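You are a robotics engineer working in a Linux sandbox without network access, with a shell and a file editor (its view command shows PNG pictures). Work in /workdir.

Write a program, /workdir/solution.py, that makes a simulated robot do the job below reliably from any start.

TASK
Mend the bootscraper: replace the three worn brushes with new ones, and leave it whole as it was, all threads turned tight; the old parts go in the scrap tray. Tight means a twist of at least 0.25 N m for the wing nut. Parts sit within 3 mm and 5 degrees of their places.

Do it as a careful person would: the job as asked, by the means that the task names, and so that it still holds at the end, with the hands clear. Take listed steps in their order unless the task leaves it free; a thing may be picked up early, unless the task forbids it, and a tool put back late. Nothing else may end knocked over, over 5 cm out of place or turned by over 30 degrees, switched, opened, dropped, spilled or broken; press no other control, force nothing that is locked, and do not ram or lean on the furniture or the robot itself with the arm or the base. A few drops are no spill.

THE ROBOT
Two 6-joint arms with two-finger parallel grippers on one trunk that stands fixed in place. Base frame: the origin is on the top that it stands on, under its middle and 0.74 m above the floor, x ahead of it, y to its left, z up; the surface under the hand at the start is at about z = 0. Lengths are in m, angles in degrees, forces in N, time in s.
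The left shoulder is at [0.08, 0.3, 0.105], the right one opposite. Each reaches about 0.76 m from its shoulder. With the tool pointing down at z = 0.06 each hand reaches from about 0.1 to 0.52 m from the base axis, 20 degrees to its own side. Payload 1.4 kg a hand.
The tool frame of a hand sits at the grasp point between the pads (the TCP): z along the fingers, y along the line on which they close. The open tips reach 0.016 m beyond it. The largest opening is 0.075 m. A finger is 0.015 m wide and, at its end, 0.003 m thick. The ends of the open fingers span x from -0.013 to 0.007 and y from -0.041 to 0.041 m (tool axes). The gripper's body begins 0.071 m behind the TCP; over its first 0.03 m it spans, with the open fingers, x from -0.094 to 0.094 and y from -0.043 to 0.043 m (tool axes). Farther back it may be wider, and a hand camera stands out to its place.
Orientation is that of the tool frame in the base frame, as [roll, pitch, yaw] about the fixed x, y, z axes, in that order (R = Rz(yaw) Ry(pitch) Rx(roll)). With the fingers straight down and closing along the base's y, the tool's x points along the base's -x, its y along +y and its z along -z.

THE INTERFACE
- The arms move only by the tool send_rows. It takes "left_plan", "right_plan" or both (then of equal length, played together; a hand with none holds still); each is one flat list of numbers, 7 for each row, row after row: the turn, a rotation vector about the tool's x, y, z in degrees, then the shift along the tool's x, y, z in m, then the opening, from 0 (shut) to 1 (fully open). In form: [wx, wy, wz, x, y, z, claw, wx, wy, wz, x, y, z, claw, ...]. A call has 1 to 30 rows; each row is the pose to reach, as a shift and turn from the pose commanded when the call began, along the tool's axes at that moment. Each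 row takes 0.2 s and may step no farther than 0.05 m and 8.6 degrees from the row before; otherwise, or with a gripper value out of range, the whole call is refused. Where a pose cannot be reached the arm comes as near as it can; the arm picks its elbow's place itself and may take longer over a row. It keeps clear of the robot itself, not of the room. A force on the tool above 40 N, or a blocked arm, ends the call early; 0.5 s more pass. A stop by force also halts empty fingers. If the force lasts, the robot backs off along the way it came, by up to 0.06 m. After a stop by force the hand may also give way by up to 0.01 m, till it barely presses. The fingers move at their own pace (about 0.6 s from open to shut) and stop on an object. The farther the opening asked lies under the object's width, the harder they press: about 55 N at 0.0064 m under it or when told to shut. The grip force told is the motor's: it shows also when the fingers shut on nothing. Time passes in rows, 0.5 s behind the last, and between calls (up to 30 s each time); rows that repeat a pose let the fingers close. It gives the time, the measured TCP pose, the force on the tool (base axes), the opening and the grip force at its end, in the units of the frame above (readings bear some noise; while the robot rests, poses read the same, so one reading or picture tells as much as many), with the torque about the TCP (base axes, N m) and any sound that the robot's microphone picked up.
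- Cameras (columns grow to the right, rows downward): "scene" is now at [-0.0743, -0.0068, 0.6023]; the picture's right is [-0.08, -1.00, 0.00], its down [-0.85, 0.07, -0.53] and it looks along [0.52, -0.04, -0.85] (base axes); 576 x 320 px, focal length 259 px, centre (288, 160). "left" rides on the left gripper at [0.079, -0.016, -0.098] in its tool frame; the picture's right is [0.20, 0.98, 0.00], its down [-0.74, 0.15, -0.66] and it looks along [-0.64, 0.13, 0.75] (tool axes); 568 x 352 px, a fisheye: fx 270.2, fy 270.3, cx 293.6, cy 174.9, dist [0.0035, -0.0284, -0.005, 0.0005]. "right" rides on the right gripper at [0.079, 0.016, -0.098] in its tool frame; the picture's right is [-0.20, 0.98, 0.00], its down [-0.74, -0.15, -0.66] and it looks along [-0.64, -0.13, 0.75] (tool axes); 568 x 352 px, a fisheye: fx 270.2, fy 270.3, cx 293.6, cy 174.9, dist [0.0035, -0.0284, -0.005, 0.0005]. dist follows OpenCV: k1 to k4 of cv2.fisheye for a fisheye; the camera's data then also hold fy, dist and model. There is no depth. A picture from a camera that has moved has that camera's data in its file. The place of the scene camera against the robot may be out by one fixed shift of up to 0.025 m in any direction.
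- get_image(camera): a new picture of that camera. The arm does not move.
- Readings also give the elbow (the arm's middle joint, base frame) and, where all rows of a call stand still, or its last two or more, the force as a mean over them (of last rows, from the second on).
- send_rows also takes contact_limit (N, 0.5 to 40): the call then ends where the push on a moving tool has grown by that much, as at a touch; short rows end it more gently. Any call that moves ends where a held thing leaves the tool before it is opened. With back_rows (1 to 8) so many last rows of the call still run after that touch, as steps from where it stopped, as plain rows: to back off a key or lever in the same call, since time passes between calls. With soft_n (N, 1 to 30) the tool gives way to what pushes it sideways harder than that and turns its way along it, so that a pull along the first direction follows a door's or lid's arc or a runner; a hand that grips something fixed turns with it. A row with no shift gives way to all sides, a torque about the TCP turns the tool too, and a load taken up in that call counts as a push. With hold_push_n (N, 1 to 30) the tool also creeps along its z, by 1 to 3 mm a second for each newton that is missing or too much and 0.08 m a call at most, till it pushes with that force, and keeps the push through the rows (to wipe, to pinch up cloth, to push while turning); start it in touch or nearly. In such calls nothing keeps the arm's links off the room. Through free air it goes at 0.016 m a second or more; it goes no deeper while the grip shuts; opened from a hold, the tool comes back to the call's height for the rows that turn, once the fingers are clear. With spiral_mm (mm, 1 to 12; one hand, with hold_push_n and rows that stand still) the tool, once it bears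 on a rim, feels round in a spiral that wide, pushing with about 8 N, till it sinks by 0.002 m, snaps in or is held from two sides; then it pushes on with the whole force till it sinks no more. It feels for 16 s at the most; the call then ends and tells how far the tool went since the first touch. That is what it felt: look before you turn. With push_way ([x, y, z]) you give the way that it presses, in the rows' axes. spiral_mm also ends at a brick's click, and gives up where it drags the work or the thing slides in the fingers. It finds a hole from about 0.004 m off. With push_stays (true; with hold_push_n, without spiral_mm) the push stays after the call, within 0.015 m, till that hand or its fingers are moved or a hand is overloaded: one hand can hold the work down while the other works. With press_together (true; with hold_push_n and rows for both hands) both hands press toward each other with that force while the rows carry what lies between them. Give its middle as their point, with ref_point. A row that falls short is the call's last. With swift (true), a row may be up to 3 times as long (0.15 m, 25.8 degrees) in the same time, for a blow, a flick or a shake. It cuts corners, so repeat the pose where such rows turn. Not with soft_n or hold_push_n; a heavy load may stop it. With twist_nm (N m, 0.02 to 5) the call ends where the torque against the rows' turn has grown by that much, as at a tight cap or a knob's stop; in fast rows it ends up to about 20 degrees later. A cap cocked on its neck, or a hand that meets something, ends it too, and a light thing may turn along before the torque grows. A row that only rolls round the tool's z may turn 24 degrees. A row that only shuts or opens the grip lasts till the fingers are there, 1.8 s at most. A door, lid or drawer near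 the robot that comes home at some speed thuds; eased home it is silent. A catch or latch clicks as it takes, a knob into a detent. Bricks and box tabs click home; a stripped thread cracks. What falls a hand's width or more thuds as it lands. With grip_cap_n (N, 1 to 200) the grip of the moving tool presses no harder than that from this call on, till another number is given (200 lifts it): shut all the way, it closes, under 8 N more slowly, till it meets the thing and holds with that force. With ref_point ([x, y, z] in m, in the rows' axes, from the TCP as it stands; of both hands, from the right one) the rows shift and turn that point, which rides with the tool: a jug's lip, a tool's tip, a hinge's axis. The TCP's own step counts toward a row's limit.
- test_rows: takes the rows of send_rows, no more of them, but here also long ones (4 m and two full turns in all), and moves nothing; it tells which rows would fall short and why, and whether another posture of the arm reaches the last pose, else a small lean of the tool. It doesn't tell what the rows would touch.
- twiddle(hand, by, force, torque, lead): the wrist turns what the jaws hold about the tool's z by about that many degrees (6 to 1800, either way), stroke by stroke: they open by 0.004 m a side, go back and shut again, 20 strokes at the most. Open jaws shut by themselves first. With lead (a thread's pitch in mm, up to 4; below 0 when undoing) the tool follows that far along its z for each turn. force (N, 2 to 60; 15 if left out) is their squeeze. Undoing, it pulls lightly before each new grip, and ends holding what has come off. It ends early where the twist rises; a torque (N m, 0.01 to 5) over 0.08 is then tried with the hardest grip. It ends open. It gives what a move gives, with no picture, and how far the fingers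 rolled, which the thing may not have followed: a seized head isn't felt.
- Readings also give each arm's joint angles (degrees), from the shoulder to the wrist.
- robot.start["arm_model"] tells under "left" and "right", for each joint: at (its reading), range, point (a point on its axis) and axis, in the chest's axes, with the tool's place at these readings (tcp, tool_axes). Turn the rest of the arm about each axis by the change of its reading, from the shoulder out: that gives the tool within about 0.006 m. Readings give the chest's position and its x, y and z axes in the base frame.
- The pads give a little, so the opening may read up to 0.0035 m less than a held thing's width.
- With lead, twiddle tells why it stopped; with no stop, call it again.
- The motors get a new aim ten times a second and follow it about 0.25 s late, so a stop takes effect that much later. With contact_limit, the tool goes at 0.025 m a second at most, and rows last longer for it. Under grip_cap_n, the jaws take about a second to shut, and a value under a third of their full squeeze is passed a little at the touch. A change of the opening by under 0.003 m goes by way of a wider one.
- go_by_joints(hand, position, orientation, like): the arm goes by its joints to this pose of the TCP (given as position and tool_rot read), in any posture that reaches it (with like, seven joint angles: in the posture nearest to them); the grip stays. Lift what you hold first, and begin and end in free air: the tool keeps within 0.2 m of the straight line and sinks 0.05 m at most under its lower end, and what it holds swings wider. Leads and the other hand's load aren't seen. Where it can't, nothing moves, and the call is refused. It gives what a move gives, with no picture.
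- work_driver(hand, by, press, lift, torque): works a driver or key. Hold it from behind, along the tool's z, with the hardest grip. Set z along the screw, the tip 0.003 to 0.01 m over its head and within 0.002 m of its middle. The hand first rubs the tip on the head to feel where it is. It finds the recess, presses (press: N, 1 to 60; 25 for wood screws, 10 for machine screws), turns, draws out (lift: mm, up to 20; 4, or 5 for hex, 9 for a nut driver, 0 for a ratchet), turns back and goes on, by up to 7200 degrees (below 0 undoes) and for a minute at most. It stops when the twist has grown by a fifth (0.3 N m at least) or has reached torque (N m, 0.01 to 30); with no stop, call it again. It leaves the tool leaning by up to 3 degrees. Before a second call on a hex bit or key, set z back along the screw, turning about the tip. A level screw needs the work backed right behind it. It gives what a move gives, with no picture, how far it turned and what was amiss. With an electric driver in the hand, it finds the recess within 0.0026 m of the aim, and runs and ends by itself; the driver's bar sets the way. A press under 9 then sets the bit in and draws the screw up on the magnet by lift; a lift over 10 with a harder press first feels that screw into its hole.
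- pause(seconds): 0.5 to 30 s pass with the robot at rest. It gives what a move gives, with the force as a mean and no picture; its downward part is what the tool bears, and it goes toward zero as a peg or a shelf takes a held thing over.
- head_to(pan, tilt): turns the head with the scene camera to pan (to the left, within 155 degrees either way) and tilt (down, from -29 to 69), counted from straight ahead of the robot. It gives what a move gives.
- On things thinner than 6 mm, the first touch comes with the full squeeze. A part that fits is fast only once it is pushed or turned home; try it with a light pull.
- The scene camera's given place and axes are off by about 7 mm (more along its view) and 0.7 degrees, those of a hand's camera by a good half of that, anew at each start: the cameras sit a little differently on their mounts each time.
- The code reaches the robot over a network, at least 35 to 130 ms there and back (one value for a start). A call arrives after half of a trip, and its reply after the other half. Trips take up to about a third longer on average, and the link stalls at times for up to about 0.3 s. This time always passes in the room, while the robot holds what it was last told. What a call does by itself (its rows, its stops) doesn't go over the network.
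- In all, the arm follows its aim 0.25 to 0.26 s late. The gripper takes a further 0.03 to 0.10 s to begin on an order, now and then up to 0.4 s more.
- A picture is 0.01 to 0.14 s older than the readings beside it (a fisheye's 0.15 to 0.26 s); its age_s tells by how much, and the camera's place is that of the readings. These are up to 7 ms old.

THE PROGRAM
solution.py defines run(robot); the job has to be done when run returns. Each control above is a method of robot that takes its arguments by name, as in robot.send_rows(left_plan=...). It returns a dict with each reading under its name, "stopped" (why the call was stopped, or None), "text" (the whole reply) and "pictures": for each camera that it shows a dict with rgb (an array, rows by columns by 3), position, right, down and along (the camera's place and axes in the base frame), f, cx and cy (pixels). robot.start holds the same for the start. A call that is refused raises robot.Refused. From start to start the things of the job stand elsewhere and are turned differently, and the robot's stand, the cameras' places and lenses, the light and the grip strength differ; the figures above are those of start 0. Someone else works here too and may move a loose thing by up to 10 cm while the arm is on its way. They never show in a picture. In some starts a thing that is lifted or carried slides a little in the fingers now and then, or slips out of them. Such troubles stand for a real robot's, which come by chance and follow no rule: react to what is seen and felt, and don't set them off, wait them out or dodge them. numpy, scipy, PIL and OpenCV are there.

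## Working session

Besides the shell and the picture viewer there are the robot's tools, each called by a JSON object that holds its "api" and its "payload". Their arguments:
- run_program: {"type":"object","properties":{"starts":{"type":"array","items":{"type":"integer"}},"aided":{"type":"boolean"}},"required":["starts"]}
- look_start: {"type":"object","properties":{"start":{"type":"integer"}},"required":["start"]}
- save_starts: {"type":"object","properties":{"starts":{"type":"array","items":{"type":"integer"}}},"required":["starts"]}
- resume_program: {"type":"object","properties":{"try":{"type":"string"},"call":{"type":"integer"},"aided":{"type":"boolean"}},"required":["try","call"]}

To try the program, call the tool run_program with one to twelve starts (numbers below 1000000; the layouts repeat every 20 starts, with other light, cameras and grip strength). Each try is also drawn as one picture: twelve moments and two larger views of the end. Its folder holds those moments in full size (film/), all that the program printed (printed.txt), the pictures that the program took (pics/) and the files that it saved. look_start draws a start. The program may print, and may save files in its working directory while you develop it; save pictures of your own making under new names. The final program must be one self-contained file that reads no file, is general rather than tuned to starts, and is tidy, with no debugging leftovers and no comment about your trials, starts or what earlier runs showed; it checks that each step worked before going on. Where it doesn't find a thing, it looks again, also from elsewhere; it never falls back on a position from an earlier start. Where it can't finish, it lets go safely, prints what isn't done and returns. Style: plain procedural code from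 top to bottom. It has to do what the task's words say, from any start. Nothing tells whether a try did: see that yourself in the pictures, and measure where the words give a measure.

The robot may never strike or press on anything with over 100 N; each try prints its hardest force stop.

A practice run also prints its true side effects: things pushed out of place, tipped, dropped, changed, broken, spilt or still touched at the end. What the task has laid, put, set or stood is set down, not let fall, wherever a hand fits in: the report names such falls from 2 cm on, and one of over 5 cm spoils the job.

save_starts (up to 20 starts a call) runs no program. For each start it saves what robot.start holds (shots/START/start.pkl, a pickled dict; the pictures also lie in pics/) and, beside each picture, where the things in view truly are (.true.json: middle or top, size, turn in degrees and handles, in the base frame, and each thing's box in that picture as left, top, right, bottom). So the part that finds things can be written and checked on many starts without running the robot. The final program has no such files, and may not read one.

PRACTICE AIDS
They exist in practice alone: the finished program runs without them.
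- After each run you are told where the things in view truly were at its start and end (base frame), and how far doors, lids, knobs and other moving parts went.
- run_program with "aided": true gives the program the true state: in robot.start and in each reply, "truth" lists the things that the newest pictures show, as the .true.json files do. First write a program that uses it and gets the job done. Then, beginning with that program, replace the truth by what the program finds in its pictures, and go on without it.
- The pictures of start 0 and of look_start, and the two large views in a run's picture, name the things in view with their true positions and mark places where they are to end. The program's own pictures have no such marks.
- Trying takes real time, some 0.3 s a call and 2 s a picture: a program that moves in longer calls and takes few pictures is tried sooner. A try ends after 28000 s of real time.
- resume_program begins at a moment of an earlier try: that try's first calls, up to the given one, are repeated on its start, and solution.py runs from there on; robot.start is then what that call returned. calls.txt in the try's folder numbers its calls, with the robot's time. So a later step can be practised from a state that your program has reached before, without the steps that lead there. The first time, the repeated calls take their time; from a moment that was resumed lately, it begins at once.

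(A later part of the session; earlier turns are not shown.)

```bash
cd /workdir/dev; cat e_move.py f_find.py
```

```text
# ---------------------------------------------------------------- moving

def update(reply):
    """Take in a reply. The play of a joint that has moved is unknown again."""
    for arm in S["arms"].values():
        before = arm["q"]
        take_readings(arm, reply)
        kept = np.exp(-np.abs(arm["q"] - before) / 2)
        i = arm["index"][PLAY]
        S["x"][i] *= kept
        S["P"][i, :] *= kept[:, None]
        S["P"][:, i] *= kept
        S["P"][i, i] += (1 - kept ** 2) * PLAY_SD ** 2
    return reply


def holds(arm, width, play=0.004):
    return abs(arm["gap"] - width) < play and arm["squeeze"] > 5


def lose_track(name):
    """Note that a part is no longer held or seated, but lies somewhere near where it was."""
    thing = S["things"][name]
    if thing["host"] in SIDE:
        S["arms"][thing["host"]]["load"] = None
    put(name, place(name), 0.003, 3)
    thing["lost"] = True


def check_load(arm):
    """Raise Trouble if the load has left the fingers, or hangs in them otherwise than it was taken."""
    thing = arm["load"]
    if thing and not holds(arm, arm["held gap"], 0.0025):
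        update(S["robot"].pause(seconds=1))
        if arm["gap"] < 0.002 or arm["squeeze"] < 5:
            lose_track(thing["name"])
            raise Trouble("the %s slipped out of the fingers" % thing["name"])
        if not holds(arm, arm["held gap"], 0.0025):
            arm["held gap"] = arm["gap"]
            thing.update(askew=True, seat=thing["seat"] @ shift(z=-0.005))
            raise Trouble("the %s has shifted in the fingers" % thing["name"])


def plan_for(arm, aims):
    """Joint aims as rows, with rotation vectors that run on past half a turn."""
    plan, turned = [], np.zeros(3)
    for aim in aims:
        row = unnudge(inv(arm["sent"]) @ forward(arm, aim)[0])
        turned = row[3:] * (1 - 2 * np.pi / norm(row[3:])) if norm(row[3:] - turned) > np.pi else row[3:]
        plan += [*np.degrees(turned), *row[:3], np.clip(arm["opening"] / OPEN, 0, 1)]
    return {arm["name"] + "_plan": [float(v) for v in plan]}


def settle(arm):
    """Make the pose where the arm is its commanded pose."""
    position, orientation, angles = arm["told"]
    try:
        update(S["robot"].go_by_joints(hand=arm["name"], position=position, orientation=orientation, like=angles))
    except S["robot"].Refused:
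        log("REFUSED")  #D
        return
    arm["aim"] = inverse(arm, pose_from(position, orientation), arm["motors"])[0]
    arm.update(sent=forward(arm, arm["aim"])[0], jolted=False)


def send(arm, aims, opening=None, **options):
    """Send joint aims as rows. Returns why the arm was stopped, or None."""
    arm.update(opening=arm["opening"] if opening is None else opening, home=False)
    rows, last, scale = [], arm["aim"], 3 if options.get("swift") else 1
    for aim in aims:
        distance, degrees = apart(forward(arm, last)[0], forward(arm, aim)[0])
        rows += list(np.linspace(last, aim, int(max(distance / 0.047, degrees / 8.3) / scale) + 2)[1:])
        last = aim
    for first in range(0, len(rows), 30):
        try:
            reply = update(S["robot"].send_rows(**plan_for(arm, rows[first:first + 30]), **options))
        except S["robot"].Refused as refusal:
            raise Trouble("a move was refused: %s" % refusal)
        arm["aim"] = rows[first:first + 30][-1]
        arm["sent"] = forward(arm, arm["aim"])[0]
        note_move(arm, reply, options)  #D
        stopped = reply["stopped"] or next((key for key in reply if "out of reach" in key), None)
        if stopped:
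            arm.update(aim=arm["motors"], sent=arm["read"], jolted=True)
        if stopped and not reply["stopped"]:
            settle(arm)
        check_load(arm)
        if stopped:
            return stopped
    return None


def strain(arm, q, press=0.0):
    """How far the motors must be aimed past q to bear the hand and its load, and to press down with this force."""
    T, J = forward(arm, q)
    lift = np.array([0, 0, arm["load"]["weight"] if arm["load"] else 0])
    lever = T[:3, :3] @ arm["load"]["seat"][:3, 3] if arm["load"] else np.zeros(3)
    return J.T @ np.r_[lift - [0, 0, press], np.cross(lever, lift)] / STIFFNESS - sag(arm, q)


def follow_joints(arm, path, opening=None, press=0.0, **options):
    """Follow joint readings, one a row, aiming ahead of friction and load."""
    q, aims = arm["q"], []
    lead = arm["aim"] - q - strain(arm, q)
    for goal in path:
        lag = FRICTION + BACKLASH + DRAG * (reach(arm, forward(arm, goal)[0]) - 0.2)
        lead = np.clip(lead + 8 * (goal - q), -lag, lag)
        aims.append(np.clip(goal + lead + strain(arm, goal, press), *(arm["range"] + [0.2, -0.2]).T))
        q = goal
    return send(arm, aims, opening, **options)


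def leaned(arm, T, margin=2.0, near=None):
    """The joint readings for T, with the tool leaned away from the shoulder, or else towards it, till T is reached."""
    out = rad(bearing(arm, T @ shift(z=-0.18)))
    for way in 1, -1:
        angle = 0.0
        while angle < 55:
            tilt = rot(way * rad(angle) * np.array([np.sin(out), -np.cos(out), 0]))
            q, left = joints_for(arm, pose(tilt @ T[:3, :3], T[:3, 3]), near)
            if left >= margin:
                return q
            angle += np.clip((margin - left) / 1.5, 0.1, 5)
    raise Trouble("the %s hand cannot reach %s" % (arm["name"], T[:3, 3].round(2)))


def joint_path(arm, poses, margin):
    path = [arm["q"]]
    for T in poses:
        path.append(leaned(arm, T, margin, path[-1]))
    return path[1:]


def follow(arm, poses, opening=None, **options):
    """Follow true tool poses, one a row."""
    return follow_joints(arm, joint_path(arm, poses, 0.8), opening, **options)


def line(A, B, step):
    """Poses in a straight line from just after A to B."""
    distance, degrees = apart(A, B)
    return [blend(A, B, t) for t in np.linspace(0, 1, int(max(distance, degrees / 240) / step) + 2)[1:]]


def go(arm, *goals, step=0.02, **options):
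    """Go straight from pose to pose."""
    stopped = follow(arm, [T for A, B in zip((tool(arm), *goals), goals) for T in line(A, B, step)], **options)
    log("    off", (1000 * (tool(arm) - goals[-1])[:3, 3]).round(1), np.degrees(rotvec(tool(arm)[:3, :3] @ goals[-1][:3, :3].T)).round(1))  #D
    return stopped


def grip(arm, opening, force=200):
    return send(arm, [arm["aim"]], opening, grip_cap_n=force)


def within_reach(arm, poses):
    """Whether the arm takes all these poses without coming near a joint's limit or folding up."""
    return all(margin > 2 and q[2] > 33 and abs(q[5]) < 103 for q, margin in (joints_for(arm, T) for T in poses))


def allowed(arm, poses):
    """Whether the robot's own check lets the arm pass through these poses."""
    make_way(arm)
    stops = [arm["aim"], *(leaned(arm, T) for T in poses)]
    path = [q for a, b in zip(stops, stops[1:]) for q in np.linspace(a, b, 7)[1:]]
    text = S["robot"].test_rows(**plan_for(arm, path))["text"]
    log("  TEST", (1000 * poses[-1][:3, 3]).round(), text[:300])  #D
    return "every row is in reach" in text


# ---------------------------------------------------------------- keeping clear

BODY = np.r_[cloud([box((-0.094, 0.094), (-0.043, 0.043), (-0.11, -0.071), DARK)], 0.018),
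             cloud([box((-0.085, 0), (-0.04, 0.04), (-0.2, -0.135), DARK)], 0.04)]
ROBOT = [box((-0.1, 0.05), (-0.05, 0.05), (0, 0.7), UNKNOWN), box((-1, -0.04), (-1, 1), (0, 0.005), UNKNOWN)] + [
    part for y in (-0.3, 0.3) for part in (box((0.02, 0.1), (y - 0.105, y + 0.105), (0, 0.02), UNKNOWN),
                                           box((0, 0.115), (y - 0.055, y + 0.055), (0, 0.16), UNKNOWN))]
LEAFLET = [box((0.135, 0.4), (-0.31, 0.31), (0, 0.5), UNKNOWN)]
TABLE_TOP = [(np.eye(4), [box((-1, 1), (-1, 1), (-1, 0), TABLE)])]
MAP_CELL, MAP_SIZE = 0.004, 500


def hand_points(opening, end=0.01):
    """Points all over the hand, up to this far beyond the TCP."""
    fingers = np.concatenate([finger_points(hull, opening, side) for hull in FINGER_HULLS for side in (-1, 1)])
    return np.r_[BODY, np.unique(fingers[fingers[:, 2] < end].round(4), axis=0)]


def bulk(arm, opening):
    """Points all over the hand and what it holds."""
    held = [apply(arm["load"]["seat"], cloud(arm["load"]["boxes"]))] if arm["load"] else []
    return np.concatenate([hand_points(opening), *held])


def obstacles():
    """The robot's own stand, what lies beyond the table's ends, and the things at rest: poses with boxes."""
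    beyond = [box((-1, 1), (end, 3 * end), (0, 1), UNKNOWN) for end in S["ends"].values()]
    return [(np.eye(4), ROBOT + beyond)] + [(place(name), S["things"][name]["boxes"]) for name in resting()]


def spread(poses, points):
    """These points at each of these poses."""
    poses = np.array(poses)
    return points @ poses[:, :3, :3].transpose(0, 2, 1) + poses[:, None, :3, 3]


def clearance(poses, points, reserved=()):
    """For each pose, how near these points come to an obstacle."""
    points, room = spread(poses, points), np.full(len(poses), 0.1)
    for T, boxes in [*reserved, *obstacles()]:
        x, y, z = np.moveaxis(apply(inv(T), points), -1, 0)
        for low, high, _, _ in boxes:
            gaps = [np.abs(v - (a + b) / 2) - (b - a) / 2 for v, a, b in zip((x, y, z), low, high)]
            room = np.minimum(room, np.maximum(np.maximum(gaps[0], gaps[1]), gaps[2]).min(1))
    return room


def intrusion(poses, points):
    """For each pose, how far these points reach into the space behind the bootscraper, where its leaflet leans."""
    if "base" not in S["things"]:
        return np.zeros(len(poses))
    x, y, z = np.moveaxis(spread(inv(place("base")) @ poses, points), -1, 0)
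    return np.maximum(np.minimum(x - 0.125 - 0.7 * z, 0.31 - np.abs(y)).max(1), 0)


def cells(points):
    return np.clip(points[..., :2] / MAP_CELL + MAP_SIZE / 2 + 0.5, 0, MAP_SIZE - 1).astype(np.int32)


def other_arm(arm):
    return S["arms"]["left" if arm["name"] == "right" else "right"]


def relief():
    """A map of the heights of the obstacles."""
    heights = np.zeros((MAP_SIZE, MAP_SIZE), np.float32)
    solids = [apply(T, cloud([b], 9)) for T, boxes in obstacles() for b in boxes]
    for corners in sorted(solids, key=lambda corners: corners[:, 2].max()):
        cv2.fillConvexPoly(heights, cv2.convexHull(cells(corners)), corners[:, 2].max())
    return heights


def skyline():
    """A map of the heights at which a hand and its load pass safely over the table."""
    return cv2.dilate(relief(), cv2.getStructuringElement(cv2.MORPH_ELLIPSE, (7, 7))) + 0.022


def lack_of_height(sky, poses, points):
    """For each pose, by how much it would have to rise for these points to be above the skyline."""
    points = spread(poses, points)
    x, y = np.moveaxis(cells(points), -1, 0)
    return (sky[y, x] - points[..., 2]).max(1)


def yaw_of(arm, T):
    """The tool's yaw, counted the way round that the wrist takes."""
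    return bearing(arm, T) + wrap(heading(T @ turn(y=180)) - bearing(arm, T))


def route(arm, A, B, via, share, sky, points):
    """Poses from above A to above B, as low as is safe, with this share of the turn done at via. Returns cost, poses."""
    yaws, knots = [yaw_of(arm, A), yaw_of(arm, B)], np.array([[*A[:2, 3], 0], [*via, share], [*B[:2, 3], 1]])
    first, last = (turn(z=-yaw)[:3, :3] @ T[:3, :3] for yaw, T in zip(yaws, (A, B)))
    tilt, steps = rotvec(first.T @ last), [knots[:1]]
    for a, b in zip(knots, knots[1:]):
        degrees = (b - a)[2] * np.hypot(yaws[1] - yaws[0], np.degrees(norm(tilt)))
        steps.append(np.linspace(a, b, 2 * int(max(norm((b - a)[:2]) / 0.034, degrees / 7.5) + 0.99) + 1)[1:])
    x, y, t = np.concatenate(steps).T
    yaw, poses = np.interp(t, [0, 1], yaws), np.tile(np.eye(4), (len(t), 1, 1))
    poses[:, :3, :3] = (Rotation.from_rotvec(np.outer(rad(yaw), [0, 0, 1])).as_matrix() @ first
                        @ Rotation.from_rotvec(np.outer(t, tilt)).as_matrix())
    poses[:, 0, 3], poses[:, 1, 3] = x, y
    need = np.pad(lack_of_height(sky, poses, points), 1)
    need, poses, yaw = np.max([need[:-2], need[1:-1], need[2:]], 0)[::2], poses[::2], yaw[::2]
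    z = np.clip(need, 0 if arm["load"] else np.clip(min(A[2, 3], B[2, 3]), 0.1, 0.15), 0.22)
    z[0], z[-1] = max(z[0], A[2, 3]), max(z[-1], B[2, 3])
    poses[:, 2, 3] = z = (z - 0.025 * np.abs(np.subtract.outer(range(len(z)), range(len(z))))).max(1)
    out = poses[:, :2, 3] - arm["points"][0][:2]
    far, wrist = norm(out, axis=1), np.abs(yaw - np.degrees(np.arctan2(out[:, 1], out[:, 0])))
    stretch = far + 1.25 * np.maximum(z, 0.06) - 0.34 * (out * poses[:, :2, 2]).sum(1) / far - 0.52
    crowding = 0.2 - norm(poses[:, :2, 3] - other_arm(arm)["read"][:2, 3], axis=1)
    faults = need - z, 0.17 - far, (wrist - 102) / 500, stretch / 4, crowding, intrusion(poses, points)
    heights = np.r_[z, np.arange(z[0], A[2, 3], -0.03), np.arange(z[-1], B[2, 3], -0.03)]
    return (0.04 + heights ** 2 * (16 if arm["load"] else 1)).sum() + 30 * np.maximum(faults, 0).sum(), list(poses)


def way_to(arm, T, opening=None):
    """Joint readings along the cheapest of many routes through free air to T, or None."""
    A, sky, points = tool(arm), skyline(), bulk(arm, max(opening or 0, arm["gap"]))
    routes, best = [(0, [A])], (np.inf, None)
    if norm((T - A)[:2, 3]) > 0.025 or apart(A, T)[1] > 15:
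        vias = [(A + T)[:2, 3] / 2 + (x, y) for x in ticks(0.19, 0.06) for y in ticks(0.19, 0.06)] + [A[:2, 3], T[:2, 3]]
        routes = sorted((route(arm, A, T, via, share, sky, points) for via in vias for share in (0, 0.5, 1)),
                        key=lambda choice: choice[0])
    for cost, poses in routes[:25]:
        if cost < best[0]:
            rise = line(A, poses[0], 0.03) if poses[0][2, 3] > A[2, 3] + 0.003 else []
            try:
                path = joint_path(arm, rise + poses[1:] + line(poses[-1], T, 0.03), 2)
            except Trouble:
                continue
            true = np.array([tool(arm, q=q) for q in path])
            cruise = slice(len(rise), len(rise) + len(poses) - 2)
            lack = np.maximum(lack_of_height(sky, true, points), 0)[cruise]
            if cost + 30 * lack.sum() < best[0] and (lack.sum() < 0.02 or clearance(true, points)[cruise].min() > 0):
                best = cost + 30 * lack.sum(), path
                info = "top %.0f lack %.0f rows %d" % (1000 * true[:, 2, 3].max(), 1000 * max(lack, default=0), len(path))  #D
    if best[1]: log(" travel cost %.2f" % best[0], info)  #D
    return best[1]


def travel(arm, T, opening=None):
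    if arm["jolted"]:
        settle(arm)
    path = way_to(arm, T, opening)
    if not path:
        raise Trouble("the %s arm finds no way to %s" % (arm["name"], T[:3, 3].round(2)))
    if follow_joints(arm, path, opening) or apart(tool(arm), T)[0] > 0.015:
        raise Trouble("the %s arm was held up on its way" % arm["name"])


def go_home(arm):
    if not arm["home"]:
        T = shift(0.2, arm["side"] * np.clip(abs(S["ends"][arm["name"]]) - 0.15, 0.3, 0.44), 0.15)
        travel(arm, T @ down(yaw=bearing(arm, T)))
        arm["home"] = True


def make_way(arm):
    go_home(other_arm(arm))


# ---------------------------------------------------------------- finding things

def spots(pics, kind, centre, radius, z=0.0, marks=None):
    """Poses at which the pictures show a thing of this kind, best first."""
    if not kind["marks"]:
        found = [hit for pic in pics if pic["arm"] for hit in spot_nut(pic, centre, min(radius, 0.15), z, 0.35)]
    else:
        found = spot(pics, marks or kind["marks"], kind["period"], centre, radius, z, kind.get("least", 0.3))
    log("  spots", [("%.2f" % score, (1000 * T[:3, 3]).round(), round(heading(T))) for score, T in found[:5]])  #D
    return [T for _, T in found if 0 < T[0, 3] < 0.75 and S["ends"]["right"] - 0.1 < T[1, 3] < S["ends"]["left"] + 0.1]


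def can_look(arm, T, sky, points):
    """Whether these points of the hand and its load have room at T."""
    return 0.15 < reach(arm, T) < 0.55 and lack_of_height(sky, [T], points)[0] < 0.005 and not intrusion([T], points)[0]


def views(centre):
    """Ever more pictures of the table: from the head, then from the hands, beginning near this point."""
    for arm in S["arms"].values():
        go_home(arm)
    yield scene_photo()
    posts = [(arm, shift(*arm["points"][0][:2]) @ turn(z=yaw) @ down(distance, 0, 0.15)) for arm in S["arms"].values()
             for distance, step in ((0.2, 45), (0.33, 30)) for yaw in range(-90, 91, step)]
    visited = []
    for arm, T in sorted(posts, key=lambda post: norm(post[1][:2, 3] - centre)):
        if (all(apart(T, other)[0] > 0.1 for other in visited) and can_look(arm, T, skyline(), bulk(arm, OPEN))
                and allowed(arm, [T])):
            visited.append(T)
            travel(arm, T)
            yield photo(arm)


def respot(pic, name, radius):
    """Search a picture for a standing thing within this radius of where it was."""
    thing, was, least = S["things"][name], place(name), 0.55 if pic["arm"] else 0.35
    twins = [place(other) for other in resting() if other != name and S["things"][other]["kind"] == thing["kind"]]
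    for T in spots([pic], thing, was[:2, 3], radius, was[2, 3], assembly(name, "marks")):
        if all(apart(T, twin)[0] > apart(T, was)[0] for twin in twins):
            before, turned = (S["x"].copy(), S["P"].copy()), heading(was) - heading(T)
            put(name, T @ turn(z=turned - wrap(turned, thing["period"])), 0.1, 30)
            if thing["kind"] == "tray":
                put(name, flat(measure(pic, name, np.r_[0.02, 0.02, 0.002, 0.003, 0.003, 0.05])[0]), 0.1, 30)
            sd = {"nut": 0.0005, "tray": 0.005}.get(thing["kind"], 0.01)
            confirm(*sighting(pic, name), np.array([sd, sd, 1, 1, 1, rad(4)]))
            if not thing["boxes"][0][3] or see(pic, name, least) >= least:
                return True
            S["x"], S["P"] = before
    return False


def vagueness(pic, goal):
    """How ill a picture taken from there would tell where goal lies on the base (m)."""
    seen = inv(eye(pic)) @ place("base")
    edges, normals, colours = features(pic, "base")[0](seen)
    edges, normals = edges[colours == BLUE], normals[colours == BLUE]
    prior_info = np.diag(np.r_[0.01, 0.01, 0.005, 0.015, 0.015, 0.04] ** -2.0)
    info = align(pic, seen, edges, normals, pixels(pic, apply(seen, edges)), seen, prior_info, 1)[1]
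    lever = np.c_[np.eye(3), -cross_matrix(apply(inv(place("base")), goal[:3, 3]))]
    return np.sqrt(np.trace(lever @ inv(info) @ lever.T))


def lookouts(arm, name, goal, opening):
    """Poses near goal for looking at a thing, best first. A load is kept level and low."""
    sky, points, options, wide = skyline(), bulk(arm, opening), [], name == "base"
    pic = masked(arm, S["robot"].start["pictures"][arm["name"]], opening, arm["load"])
    level = flat(goal @ turn(y=180)) @ shift(z=goal[2, 3])
    hand = inv(level) @ goal if arm["load"] else down(lean=-10)
    poses = [level @ shift(-back, aside, up) @ turn(z=yaw) @ hand for back in (0.04, 0.08, 0.12, 0.18, 0)[:4 + wide]
             for up in (0.08, 0.055, 0.04)[:3 if wide or arm["load"] else 1:1 + wide]
             for aside in (0, 0.07, -0.07, 0.14, -0.14)[:1 + 4 * wide] for yaw in (0, 30, -30)[:1 + 2 * wide]]
    costs = [apart(T, goal)[0] / 150 + apart(T, goal)[1] / 80000 + bool(arm["load"]) * (T - goal)[2, 3] / 40 for T in poses]
    for k in np.argsort(costs):
        if poses[k][2, 3] > 0.2 or len(options) > 2 and costs[k] + 0.001 > min(options)[0]:
            continue
        try:
            pic["q"] = leaned(arm, poses[k])
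        except Trouble:
            continue
        T = tool(arm, q=pic["q"])
        if can_look(arm, T, sky, points):
            options.append((costs[k] + (vagueness(pic, goal) if wide else 0), len(options), T))
    log("  lookouts", len(options), [("%.1f" % (1000 * o[0]), (1000 * (inv(level) @ o[2])[:3, 3]).round(), round(heading(inv(level) @ o[2] @ turn(y=180)))) for o in sorted(options)[:2]])  #D
    return [T for _, _, T in sorted(options)]


def find(arm, name, goal, opening=None):
    """Go and find a thing on which the hand is to work at goal. If it is not near its place, raise Trouble."""
    make_way(arm)
    thing, was = S["things"][name], place(name)
    options = lookouts(arm, name, goal, opening or arm["gap"]) if thing["marks"] else []
    options, looks = options[:12] + [shift(z=thing.get("hover", 0.08)) @ goal], 0
    for T in options:
        if looks < 2 and (T is options[-1] or allowed(arm, [T])):
            travel(arm, T, opening)
            pic, looks = photo(arm), looks + 1
            if name == "base" and see(pic, name, 0.65) >= 0.65 or respot(pic, name, 0.05) or respot(pic, name, 0.2):
                break
    else:
        if "width" in thing:
            lose_track(name)
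        elif not any(respot(other, name, 0.25) for other in views(was[:2, 3])):
            raise Missing("the %s is nowhere to be seen" % name)
        raise Trouble("the %s was not at its place" % name)
    distance, degrees = apart(was, place(name))
    if distance > 0.025 or degrees > (12 if thing["marks"] else 35):
        raise Trouble("the %s was not at its place" % name)


def check_place(arm, name):
    """Take a last look from close by, and raise Trouble if the thing is no longer where it was found."""
    pic, was = photo(arm), place(name)
    if S["things"][name]["boxes"][0][3]:
        there = see(pic, name, 0.7) > (0.35 if name == "base" else 0.5)
    else:
        there = any(apart(T, was)[0] < 0.015 for T in spots([pic], S["things"][name], was[:2, 3], 0.03, was[2, 3]))
    if not there:
        doubt(name, 0.01, 5)
        raise Trouble("the %s has been moved" % name)


def table_end(pics, side):
    """How far the bare table goes on beside a shoulder."""
    ys = side * np.arange(0.42, 0.8, 0.005)
    bare = np.max([overhead(pic, pic["maps"][GREY], np.arange(-0.02, 0.03, 0.005), ys, 0) for pic in pics], 0)
    return ys[np.argmax(np.r_[bare.mean(1)[:-1], 0] < 0.3)] - 0.015 * side


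def survey():
    """Gauge the hand cameras, and find the bootscraper, the tray and the new brushes."""
    pics = [scene_photo(S["robot"].start["pictures"]["scene"])]
    update(S["robot"].head_to(pan=0, tilt=60))
    pics.append(scene_photo())
    S["ends"] = {name: table_end(pics, side) for name, side in SIDE.items()}
    log("ENDS", S["ends"])  #D
    for arm in S["arms"].values():
        go(arm, shift(z=0.05) @ tool(arm), step=0.03)
        for x in 0.2, 0.24, 0.17:
            travel(arm, down(0.22, 0.3 * arm["side"], 0.16))
            go(arm, down(x, 0.3 * arm["side"], 0.11, 0, -15), step=0.03)
            if see_fingers(photo(arm)):
                break
        go_home(arm)
    sides = [mark for seat in SIDE_SEATS.values() for mark in moved(seat, SIDE_BRUSH["marks"][:1])]
    wanted = [(["base"], BASE, BASE["marks"] + sides), (["tray"], TRAY, None),
              (["new brush %d" % k for k in (1, 2, 3)], NEW_BRUSH, None)]
    for pic in views((0.35, 0.3)):
        pics.append(pic)
        for names, kind, marks in wanted:
            found = [] if names[0] in S["things"] else spots(pics, kind, (0.33, 0.05), 0.6, 0, marks)
            for name, T in zip(names, found if len(found) >= len(names) else []):
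                enter(name, kind)
                put(name, T, 0.03, 4)
        if all(names[0] in S["things"] for names, _, _ in wanted):
            break
    else:
        raise Missing("the bootscraper, the tray or a new brush is nowhere to be seen")
    for k, seat in enumerate(SOLE_SEATS):
        enter("worn brush %d" % (k + 1), WORN_BRUSH, "base", seat)
    for side in SIDE:
        enter(side + " side brush", SIDE_BRUSH, "base", SIDE_SEATS[side])
        enter(side + " wing nut", NUT, "base", NUT_SEATS[side])
    for name in hosted(None):
        respot(pics[2], name, 0.02)
```

```bash
cd /workdir/dev; cat f_search.py; cat h_job.py; cat z_debug.py; cat x5.py; cat build.sh
```

```text
# ---------------------------------------------------------------- searching for a part that fell

LOOKALIKES = {WOOD: (WOOD, WORN, UNKNOWN), BROWN: (WOOD, WORN, UNKNOWN), GREEN: (GREEN,), DARK: (DARK, WORN, UNKNOWN),
              STEEL: (DARK, UNKNOWN)}


def corners_of(thing):
    return np.concatenate([corners for corners, _ in thing["solids"]])


def size_of(thing):
    """The middle of a part, half its height and half its length."""
    low, high = corners_of(thing).min(0), corners_of(thing).max(0)
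    return (low + high) / 2, (high - low)[2] / 2, high[0]


def skin(thing, count, random):
    """Points evenly spread over a part's surface: points, normals, colours."""
    hulls, samples = [ConvexHull(corners) for corners, _ in thing["solids"]], []
    for hull, (corners, colour) in zip(hulls, thing["solids"]):
        faces = corners[hull.simplices]
        areas = np.cumsum(norm(np.cross(faces[:, 1] - faces[:, 0], faces[:, 2] - faces[:, 0]), axis=1) / 2)
        chosen = np.searchsorted(areas, np.arange(0, hull.area * 0.999, sum(h.area for h in hulls) / count))
        points = (random.dirichlet([1, 1, 1], len(chosen))[:, :, None] * faces[chosen]).sum(1)
        normals = hull.equations[chosen, :3]
        outside = np.all([(np.c_[points + 1e-4 * normals, np.ones(len(points))] @ h.equations.T).max(1) > 0 for h in hulls], 0)
        bore = (colour == STEEL) & (norm(points[:, :2], axis=1) < 0.0042)
        samples.append(np.c_[points, normals, np.full(len(points), colour)][outside & ~bore])
    points, normals, colours = np.split(np.concatenate(samples).astype(np.float32), [3, 6], 1)
    return points, normals, colours[:, 0].astype(int)


def evidence(pic, name, centre):
    """Add to a picture how far off the known things are, and where it shows the part's colours (1) or not (-1)."""
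    height, width = pic["hidden"].shape
    uv = np.stack(np.meshgrid(np.arange(0.5, width, 2), np.arange(0.5, height, 2)), -1).reshape(-1, 2)
    scene = [(inv(eye(pic)) @ T, boxes) for T, boxes in [*obstacles(), (place("base"), LEAFLET)]]
    depth, expected = (v.reshape(height // 2, -1).repeat(2, 0).repeat(2, 1) for v in cast(scene, rays(pic, uv)))
    distance = norm(eye(pic)[:3, 3] - centre)
    gains = np.zeros((UNKNOWN, height, width), np.float32)
    for _, colour in S["things"][name]["solids"]:
        shown, alike = pic["maps"][colour], np.isin(expected, LOOKALIKES[colour]).astype(np.uint8)
        if colour == STEEL:
            shown = cv2.morphologyEx(shown, cv2.MORPH_TOPHAT, np.ones([int(0.022 * pic["f"] / distance)] * 2))
            shown *= 1 - cv2.dilate(pic["maps"][BLUE], np.ones((7, 7)))
        gains[colour] = (shown * (2 - cv2.dilate(alike, np.ones((5, 5)))) - 1) * ~pic["hidden"]
    gains[:, [0, -1]] = gains[:, :, [0, -1]] = 0
    return dict(pic, camera=eye(pic), depth=depth, gains=gains, distance=distance)


def look_up(pic, X):
    """The rows and columns of points in the camera's frame, and whether nothing known hides them."""
    u, v = np.clip(pixels(pic, X.reshape(-1, 3)) + 0.5, 0, np.array(pic["depth"].shape[::-1]) - 1).astype(int).T
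    v, u = v.reshape(X.shape[:-1]), u.reshape(X.shape[:-1])
    return v, u, pic["depth"][v, u] > norm(X, axis=-1) - 0.006


def hunches(pics, name, centre, radius):
    """Points on the table and the things where the pictures show most of a part's colours: values, points."""
    thing = S["things"][name]
    half, colours = size_of(thing)[1], [colour for _, colour in thing["solids"] if colour != DARK]
    x, y = np.meshgrid(centre[0] + ticks(radius, half / 6), centre[1] + ticks(radius, half / 6))
    points = np.stack([x, y, 0 * x], -1)
    ground = relief()[tuple(np.moveaxis(cells(points), -1, 0)[::-1])]
    points[..., 2] = ground + half
    shown, count = 0, 0.3
    for pic in pics:
        v, u, seen = look_up(pic, apply(inv(pic["camera"]), points))
        gain = pic["gains"][colours].max(0)[v, u] * seen
        shown, count = shown + gain.clip(0, 1), count + np.abs(gain)
    values = cv2.GaussianBlur((shown / count) ** 2, (0, 0), 3)
    ok = (ground < 0.11) & (x > -0.04) & (x < 0.65)
    return values[ok], points[ok]


def rate(pics, poses, points, normals, colours):
    """For each pose of a part, how much of it the pictures show, less what they deny. Steel shows where it mirrors the sky."""
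    total = 0
    for pic in pics:
        T = (inv(pic["camera"]) @ poses).astype(np.float32)
        X, outward = spread(T, points), normals @ T[:, :3, :3].transpose(0, 2, 1)
        distance = norm(X, axis=2)
        facing = np.maximum(-(X * outward).sum(2) / distance, 0)
        up = pic["camera"][2, :3].astype(np.float32)
        shows = (colours != STEEL) | (X @ up / distance + 2 * facing * (outward @ up) > 0)
        v, u, seen = look_up(pic, X)
        total += (pic["gains"][colours, v, u] * seen * shows * facing * (pic["distance"] / distance) ** 2).mean(1)
    return 4 * total / len(pics) - 20 * np.maximum(-0.002 - spread(poses, points)[..., 2].min(1), 0)


def locate(pics, name, centre, radius):
    """The best rating that a part gets from these pictures, any way up, and its pose then."""
    thing, random = S["things"][name], np.random.default_rng(0)
    (middle, half, length), pics = size_of(thing), [evidence(pic, name, centre) for pic in pics]
    values, points = hunches(pics, name, centre, radius)
    count, odds = 6000, values ** 3 + 1e-12
    angles = np.c_[random.uniform(0, 360, count), random.normal(0, 10, count), random.uniform(0, 360, count)]
    poses = np.tile(np.eye(4), (count, 1, 1))
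    poses[:, :3, :3] = Rotation.from_euler("xyz", angles, degrees=True).as_matrix()
    poses[:, :3, 3] = points[random.choice(len(points), count, p=odds / odds.sum())]
    poses = poses[np.argsort(-rate(pics, poses @ shift(*-middle), *skin(thing, 150, random)))]
    for kept, samples, scale in [(60, 200, 1)] * 4 + [(30, 300, 0.5)] * 4 + [(10, 800, 0.25)] * 4 + [(3, 2500, 0.1)] * 5:
        steps = random.normal(0, scale, (kept, 30, 6)) * [0.2 * length, half / 2, half / 2, 0.5, 0.5 * half / length, 0.5 * half / length]
        steps *= random.random((kept, 30, 6)) < 0.5
        steps[:, :4] = np.outer([0, 1, 2, 3], [0, 0, 0, np.pi / 2, 0, 0])
        steps[:, 4:6] = [0, 0, 0, 0, np.pi, 0], [0, 0, 0, 0, 0, np.pi]
        tried = np.array([[T @ nudge(step) for step in row] for T, row in zip(poses, steps)])
        ratings = rate(pics, tried.reshape(-1, 4, 4) @ shift(*-middle), *skin(thing, samples, random)).reshape(kept, -1)
        poses = tried[range(kept), ratings.argmax(1)][np.argsort(-ratings.max(1))]
    return ratings.max(), poses[0] @ shift(*-middle)


def close_ups(centre, length):
    """Pictures from several sides of a part that lies at centre."""
    sky, points, pics = skyline(), hand_points(OPEN), []
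    for arm in sorted(S["arms"].values(), key=lambda arm: reach(arm, shift(*centre))):
        for aside in (-50, 0, 50) if len(pics) < 2 else ():
            facing = shift(*centre) @ turn(z=bearing(arm, shift(*centre)) + aside)
            for lean in 5, 15, 25, 35, -10:
                T = facing @ turn(y=-lean) @ down(-0.3 * length, 0, 0.03 + length)
                T = shift(z=np.clip(lack_of_height(sky, [T], points)[0], 0, 0.1)) @ T
                if can_look(arm, T, sky, points) and within_reach(arm, [T]) and allowed(arm, [T]):
                    travel(arm, T, OPEN)
                    pics.append(photo(arm))
                    see(pics[-1], "base", 0.7)
                    break
    return pics


def inspect(name, centre):
    """Look closely at a place, and again if the part shows off to one side. Returns its rating and pose."""
    (middle, _, length), found = size_of(S["things"][name]), (0.0, None)
    for _ in range(2):
        pics = close_ups(centre, length)
        found = locate(pics, name, centre, 0.08 + length) if pics else found
        log("  INSPECT", name, (1000 * centre).round(), len(pics), "rating %.2f" % found[0], *([(1000 * apply(found[1], middle)).round(), "yaw %.0f tilt %.0f" % (heading(found[1]), tilt_of(found[1]))] if pics else []))  #D
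        if found[0] < 0.08 or norm(apply(found[1], middle) - centre) < 0.02 + length / 4:
            break
        centre = apply(found[1], middle)
    return found


def guesses(name):
    """Ever more places where a lost part may lie, beginning under the place where it last was."""
    middle, half, _ = size_of(S["things"][name])
    was = apply(place(name), middle)
    was[2] = min(relief()[tuple(cells(was)[::-1])], SIDE_TOP) + half
    tried = [was]
    yield was
    for pic in views(was[:2]):
        values, points = hunches([evidence(pic, name, was)], name, was, 0.45)
        values /= 1 + (norm(points - was, axis=1) / 0.3) ** 2
        for least in 0.06, 0.2:
            values *= np.min([norm((points - other)[:, :2], axis=1) for other in tried], 0) > 0.05
            log("  hunch %.2f" % values.max(), (1000 * points[values.argmax()]).round())  #D
            if values.max() > least:
                tried.append(points[values.argmax()])
                yield tried[-1]


def search(name):
    """Find a lost part, and note whether it is back in a seat, stands on the table or lies askew."""
    thing, rating, T = S["things"][name], 0.0, None
    for centre in guesses(name):
        rating, T = max((rating, T), inspect(name, centre), key=lambda found: found[0])
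        if rating > min(0.2 + 0.05 * thing["misses"], 0.35):
            break
    if rating < 0.12:
        raise Missing("the %s is nowhere to be seen" % name)
    if thing["kind"] == "worn brush":
        middle = shift(*size_of(thing)[0])
        T = min((T @ middle @ turn(x=roll) @ inv(middle) for roll in (0, 90, 180, 270)), key=tilt_of)
    if thing["kind"] == "nut" and abs(T[2, 0]) < 0.5 < abs(T[2, 1]):
        T = T @ turn(z=-np.degrees(np.arctan(T[2, 0] / T[2, 1])))
    stands = abs(T[2, 3]) < 0.007 and tilt_of(T) < (25 if thing["kind"] == "nut" else 10) and thing["misses"] < 3
    put(name, flat(T) if stands else T, 0.002, 2)
    thing.update(lost=False, askew=not stands)
    for seat in ways_round(thing, SEATS[thing["kind"]]):
        distance, degrees = apart(T, place("base") @ seat)
        if distance < 0.008 and degrees < 6:
            thing.update(host="base", seat=seat, askew=False)
    log("  FOUND", name, "rating %.2f" % rating, "host", thing["host"], "askew", thing["askew"], "tilt %.0f" % tilt_of(T))  #D
    note_truth(name)  #D



# ---------------------------------------------------------------- the wing nuts

NUT_GRIP = grip_pose(NUT, 0, 0, 10)


def nut_at(side, height, yaw):
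    """The pose of a nut this far up its stud, with its wings along yaw."""
    return shift(*(place("base") @ NUT_SEATS[side])[:3, 3] + [0, 0, height]) @ turn(z=yaw)


def roll(arm, side, height, start, end, lead=0.0, step=16, opening=None, **options):
    """Turn the hand round the stud from one yaw to another, rising by lead for each turn."""
    yaws = np.linspace(start, end, int(abs(end - start) / step) + 2)[1:]
    return follow(arm, [nut_at(side, height + lead * (yaw - start) / 360, yaw) @ NUT_GRIP for yaw in yaws],
                  opening, swift=step > 8, **options)


def grip_nut(side, height):
    """Take a nut on its stud by the hub, with the nearer hand. Returns the arm and the yaw of the wings."""
    arm = nearer_arm(nut_at(side, 0, 0))
    out = bearing(arm, nut_at(side, 0, 0))
    yaw = out + wrap(heading(place(side + " wing nut")) - out, 180)
    for _ in range(7):
        try:
            find(arm, "base", nut_at(side, height, out) @ NUT_GRIP, OPEN)
            travel(arm, nut_at(side, height + NUT["hover"], yaw) @ NUT_GRIP)
            check_place(arm, "base")
            go(arm, nut_at(side, height, yaw) @ NUT_GRIP, step=0.01)
            grip(arm, 0)
            if holds(arm, NUT["width"] - 0.001):
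                return arm, yaw
            yaw = out + wrap(yaw + 60 - out, 180)
            raise Trouble("the fingers did not close on the hub of the %s wing nut" % side)
        except Trouble as trouble:
            recover(trouble)
    raise Trouble("the %s wing nut cannot be gripped on its stud" % side)


def regrip(arm, side, height, start, end, look):
    """Open, turn back by half a turn and close on the hub again."""
    grip(arm, OPEN)
    roll(arm, side, height, start, end)
    if look:
        doubt("base", 0.001, 0.3)
        see(photo(arm), "base", 0.75)
        go(arm, nut_at(side, height, end) @ NUT_GRIP)
    grip(arm, 0)
    return holds(arm, NUT["width"] - 0.001)


def unscrew(side):
    """Undo a nut by half turns under a light pull, till it comes up in the fingers."""
    name, height = side + " wing nut", 0.0
    arm, yaw = grip_nut(side, height)
    out = bearing(arm, nut_at(side, 0, 0))
    for stroke in range(24):
        before = tool(arm)[2, 3]
        roll(arm, side, height, yaw, out + 90, PITCH, 16 if stroke else 8, press=-4 if stroke else 0)
        height = min(height + PITCH * (out + 90 - yaw) / 360, THREAD)
        S["things"][name]["seat"] = inv(place("base")) @ nut_at(side, height, out + 90)
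        note_truth(name)  #D
        log("  rose %.1f h %.1f" % (1000 * (tool(arm)[2, 3] - before), 1000 * height))  #D
        if tool(arm)[2, 3] > before + 0.0035:
            S["things"][name].update(host=arm["name"], seat=inv(NUT_GRIP), misses=0)
            arm.update({"load": S["things"][name], "held gap": arm["gap"]})
            return lift(arm, NUT["entry"])
        yaw = out - 90
        if not regrip(arm, side, height, out + 90, yaw, stroke % 3 == 0):
            recover(Trouble("the fingers missed the hub of the " + name))
            arm, yaw = grip_nut(side, height)
    raise Missing("the %s does not come off" % name)


def tighten(side):
    """Run a nut down by half turns under a light push. Returns whether the twist stopped the hand at the thread's end."""
    name, height = side + " wing nut", THREAD
    arm, yaw = grip_nut(side, height)
    out = bearing(arm, nut_at(side, 0, 0))
    for stroke in range(24):
        stopped = roll(arm, side, height, yaw, out - 90, PITCH, 16 if height > PITCH else 6.5, press=2, twist_nm=0.4)
        end = out + wrap(heading(tool(arm) @ turn(y=180)) - out)
        height = max(height + PITCH * (end - yaw) / 360, 0)
        S["things"][name]["seat"] = inv(place("base")) @ nut_at(side, height, end)
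        note_truth(name)  #D
        if stopped:
            follow(arm, [nut_at(side, height, end - more) @ NUT_GRIP for more in (3, 6, 9, 9)])
            twist = arm["moment"][2]
            log("  TWIST", twist, "h %.1f" % (1000 * height))  #D
            note_truth(name)  #D
            go(arm, tool(arm))
            if twist > 0.45:
                break
        yaw = end + 180 if end < out - 80 else end
        if not regrip(arm, side, height, end, yaw, stroke % 3 == 0):
            recover(Trouble("the fingers missed the hub of the " + name))
            arm, yaw = grip_nut(side, height)
    else:
        height = THREAD
    grip(arm, OPEN)
    go(arm, shift(z=0.03) @ tool(arm))
    return height < THREAD / 2


def take_off_nut(side):
    """Undo a nut and put it aside. If it falls where no hand gets at it, that is seen to once the base is bare."""
    name = side + " wing nut"
    try:
        unscrew(side)
    except Trouble as trouble:
        recover(trouble)
    if S["things"][name]["host"] == "base":
        raise Missing("the %s could not be undone" % name)
    try:
        bring(name)
    except Missing as why:
        if S["things"][name]["host"] in SIDE:
            raise
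        print("For later:", why)
        log("LATER", why)  #D
        lose_track(name)


def put_on_nut(side):
    """Set a nut on its stud and turn it tight. If it does not run down, take it off and begin again."""
    name, stud = side + " wing nut", place("base") @ NUT_SEATS[side]
    for _ in range(3):
        bring(name, "base", [inv(place("base")) @ nut_at(side, THREAD, bearing(nearer_arm(stud), stud) + 20)])
        try:
            if tighten(side):
                S["things"][name]["tight"] = True
                return
            unscrew(side)
        except Trouble as trouble:
            if S["things"][name]["host"] == "base":
                lose_track(name)
            recover(trouble)
    raise Missing("the %s does not get tight" % name)


# ---------------------------------------------------------------- the job

def left_to_do():
    """The steps of the job that are not done, in words."""
    goals = {"worn brush": "tray", "new brush": "base", "side brush": "base"}
    steps = ["the %s is not %s" % (name, "in the tray" if goals[thing["kind"]] == "tray" else "on the base")
             for name, thing in S["things"].items() if thing["host"] != goals.get(thing["kind"], thing["host"])]
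    steps += ["the %s is not tightened" % name for name, thing in S["things"].items()
              if thing["kind"] == "nut" and "tight" not in thing]
    return steps or ["no brush is replaced"]


def withdraw(arm):
    """Put down what the hand still holds, and move it out of the way."""
    try:
        if arm["load"]:
            stand_up(arm)
        go_home(arm)
    except (Trouble, Missing) as why:
        print("The %s hand stays where it is:" % arm["name"], why)
        log("STAYS", why)  #D


def run(robot):
    begin(robot)
    try:
        survey()
        for side in "right", "left":
            take_off_nut(side)
            bring(side + " side brush")
        for k, seat in enumerate(TRAY_SEATS):
            bring("worn brush %d" % (k + 1), "tray", [seat])
        for name in [name for name, thing in S["things"].items() if thing["lost"]]:
            bring(name)
        for seat in SOLE_SEATS[::-1]:
            loose = [name for name in hosted(None) if name.startswith("new brush")]
            bring(min(loose, key=lambda name: norm(place(name)[:2, 3])), "base", [seat])
        for side in "left", "right":
            bring(side + " side brush", "base", [SIDE_SEATS[side]])
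            put_on_nut(side)
        print("Done: the new brushes are in, both wing nuts are tight, and the worn brushes are in the tray.")
        log("DONE")  #D
    except (Trouble, Missing) as why:
        print("Stopped, because %s. Not done: %s." % (why, "; ".join(left_to_do())))
        log("NOT DONE", why)  #D
    for arm in sorted(S["arms"].values(), key=lambda arm: not arm["load"]):
        withdraw(arm)

import pickle, sys, time, base64, zlib, copy, traceback
DBG = dict(lines=[], pics=[], moves=[], fits=[], checks=[], calls=0, step=0, depth=0)
np.set_printoptions(suppress=True, linewidth=200)
def log(*a):
    DBG["lines"].append(" ".join(str(x) for x in a))
    if a[0] == "TROUBLE":
        DBG["troubles"] = DBG.get("troubles", 0) + 1
        if DBG["troubles"] > globals().get("MAX_TROUBLES", 99): raise KeyboardInterrupt
def note_fit(pic, T, points, good):
    DBG["fits"].append((pic.get("n"), pixels(pic, apply(T, points)).astype(np.float32), good))
def state():
    return pickle.dumps({k: v for k, v in S.items() if k != "robot"})
def note_photo(pic):
    pic["n"] = len(DBG["pics"])
    raw = {k: v for k, v in pic.items() if k not in ("img", "maps", "hidden", "rgb", "arm")}
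    DBG["pics"].append(dict(pic=raw, png=cv2.imencode(".png", pic["rgb"])[1], hidden=np.packbits(pic["hidden"]), arm=pic["arm"] and pic["arm"]["name"], S=zlib.compress(state()), truth=DBG.get("truth")))
    log("PHOTO", pic["n"], pic["arm"]["name"] if pic["arm"] else "scene")
def note_move(arm, reply, options):
    DBG["moves"].append(dict(name=arm["name"], sent=arm["sent"], read=arm["read"], q=arm["q"], qs=arm["aim"], F=arm["force"], M=arm["moment"], opt=options, stop=reply["stopped"], truth=reply.get("truth"), tool=tool(arm), t=reply["time_s"], load=arm["load"] and arm["load"]["name"]))
    T = tool(arm)
    std = ("stopped", "stops so far", "text", "time_s", "chest", "head pan", "truth", "pictures", "left_", "right_", "left joints allow", "right joints allow")
    odd = {k: v for k, v in reply.items() if not k.startswith(std)}
    log("t%.0f" % reply["time_s"], "c%d" % DBG["calls"], arm["name"][0], (T[:3, 3] * 1000).round(1), "yaw %.1f" % heading(T @ turn(y=180)), "z", np.degrees(T[:2, 2]).round(1), "lag", (arm["q"] - arm["aim"]).round(1),
        "F", arm["force"], "Mz", arm["moment"][2], "gap %.1f" % (1000 * arm["gap"]), reply[arm["name"] + "_gripper_force"], options or "", (reply["stopped"] or "")[:200], odd or "")
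def note_truth(name):
    if not DBG.get("truth"): return
    key = {"new": "green", "wor": "worn"}.get(name[:3], "wing" if "nut" in name else "black")
    T = place(name); c = apply(T, {"green": (0, 0, .019), "worn": (0, 0, .019), "wing": (0, 0, .011), "black": (0, -.016, .032)}[key])
    ts = [t for t in DBG["truth"] if t["name"].startswith(key)]; b = [t for t in DBG["truth"] if t["name"].startswith("boots")]
    if not ts: return log("      TRUE none")
    t = min(ts, key=lambda t: norm(c - t["centre"]))
    log("      TRUE", name, (1000 * np.array(t["centre"])).round(), t["yaw"], t["tilt"], "est-true", (1000 * (c - t["centre"])).round(1), "%.1f" % wrap(heading(T) - t["yaw"], 180),
        *(["base", b[0]["centre"][:2], b[0]["yaw"], "est-true", (1000 * (place("base")[:2, 3] - b[0]["centre"][:2])).round(1)] if b else []))
class Counted:
    def __init__(self, robot): self._r = robot; self.start = robot.start; self.Refused = robot.Refused
    def __getattr__(self, key):
        def call(**kw):
            reply = getattr(self._r, key)(**kw); DBG["calls"] += 1
            DBG["truth"] = reply.get("truth") or DBG.get("truth"); DBG["reply"] = {k: v for k, v in reply.items() if k != "pictures"}
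            if reply["time_s"] > globals().get("MAX_TIME", 9999) if "time_s" in reply else 0: raise KeyboardInterrupt
            return reply
        return call
def dump():
    open("log.txt", "w").write("\n".join(DBG["lines"]) + "\n")
    DBG["S"] = state()
    pickle.dump(DBG, open("log.pkl", "wb"))
def stepped(f):
    def g(*a, **k):
        if DBG["depth"]: return f(*a, **k)
        DBG["step"] += 1
        if RESUME and DBG["step"] < RESUME[0]: return
        if DBG["step"] > globals().get("LAST_STEP", 99): raise KeyboardInterrupt
        DBG["checks"].append((DBG["step"], DBG["calls"], zlib.compress(state()), f.__name__))
        log("STEP", DBG["step"], "call", DBG["calls"], f.__name__, a[:2], "cpu %.0f" % time.process_time()); DBG["depth"] = 1
        try: return f(*a, **k)
        finally: DBG["depth"] = 0
    return g
RESUME = globals().get("RESUME")
for _n in STEPS if "STEPS" in globals() else ("survey", "take_off_nut", "bring", "put_on_nut"): globals()[_n] = stepped(globals()[_n])
_begin = begin
def begin(robot):
    global RESUME
    if "STATES" in globals(): RESUME = pick_state(robot)
    if RESUME:
        S.update(pickle.loads(zlib.decompress(base64.b64decode(RESUME[2]))), robot=robot); DBG["calls"] = RESUME[1]; freshen()
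    else: _begin(robot)
_run = run
def run(robot):
    DBG["truth"] = robot.start.get("truth")
    try:
        _run(Counted(robot))
    except KeyboardInterrupt: pass
    except Exception:
        log(traceback.format_exc()); raise
    finally:
        dump()
MAX_TROUBLES=14
MAX_TIME=1900
#!/bin/bash
cd /workdir/dev; cat a_geom.py b_vision.py c_parts.py c_arm.py d_track.py e_move.py f_find.py f_search.py g_handle.py h_job.py "$@" z_debug.py > ../solution.py; cp ../solution.py sol.py; python3 -c "import sol"
```

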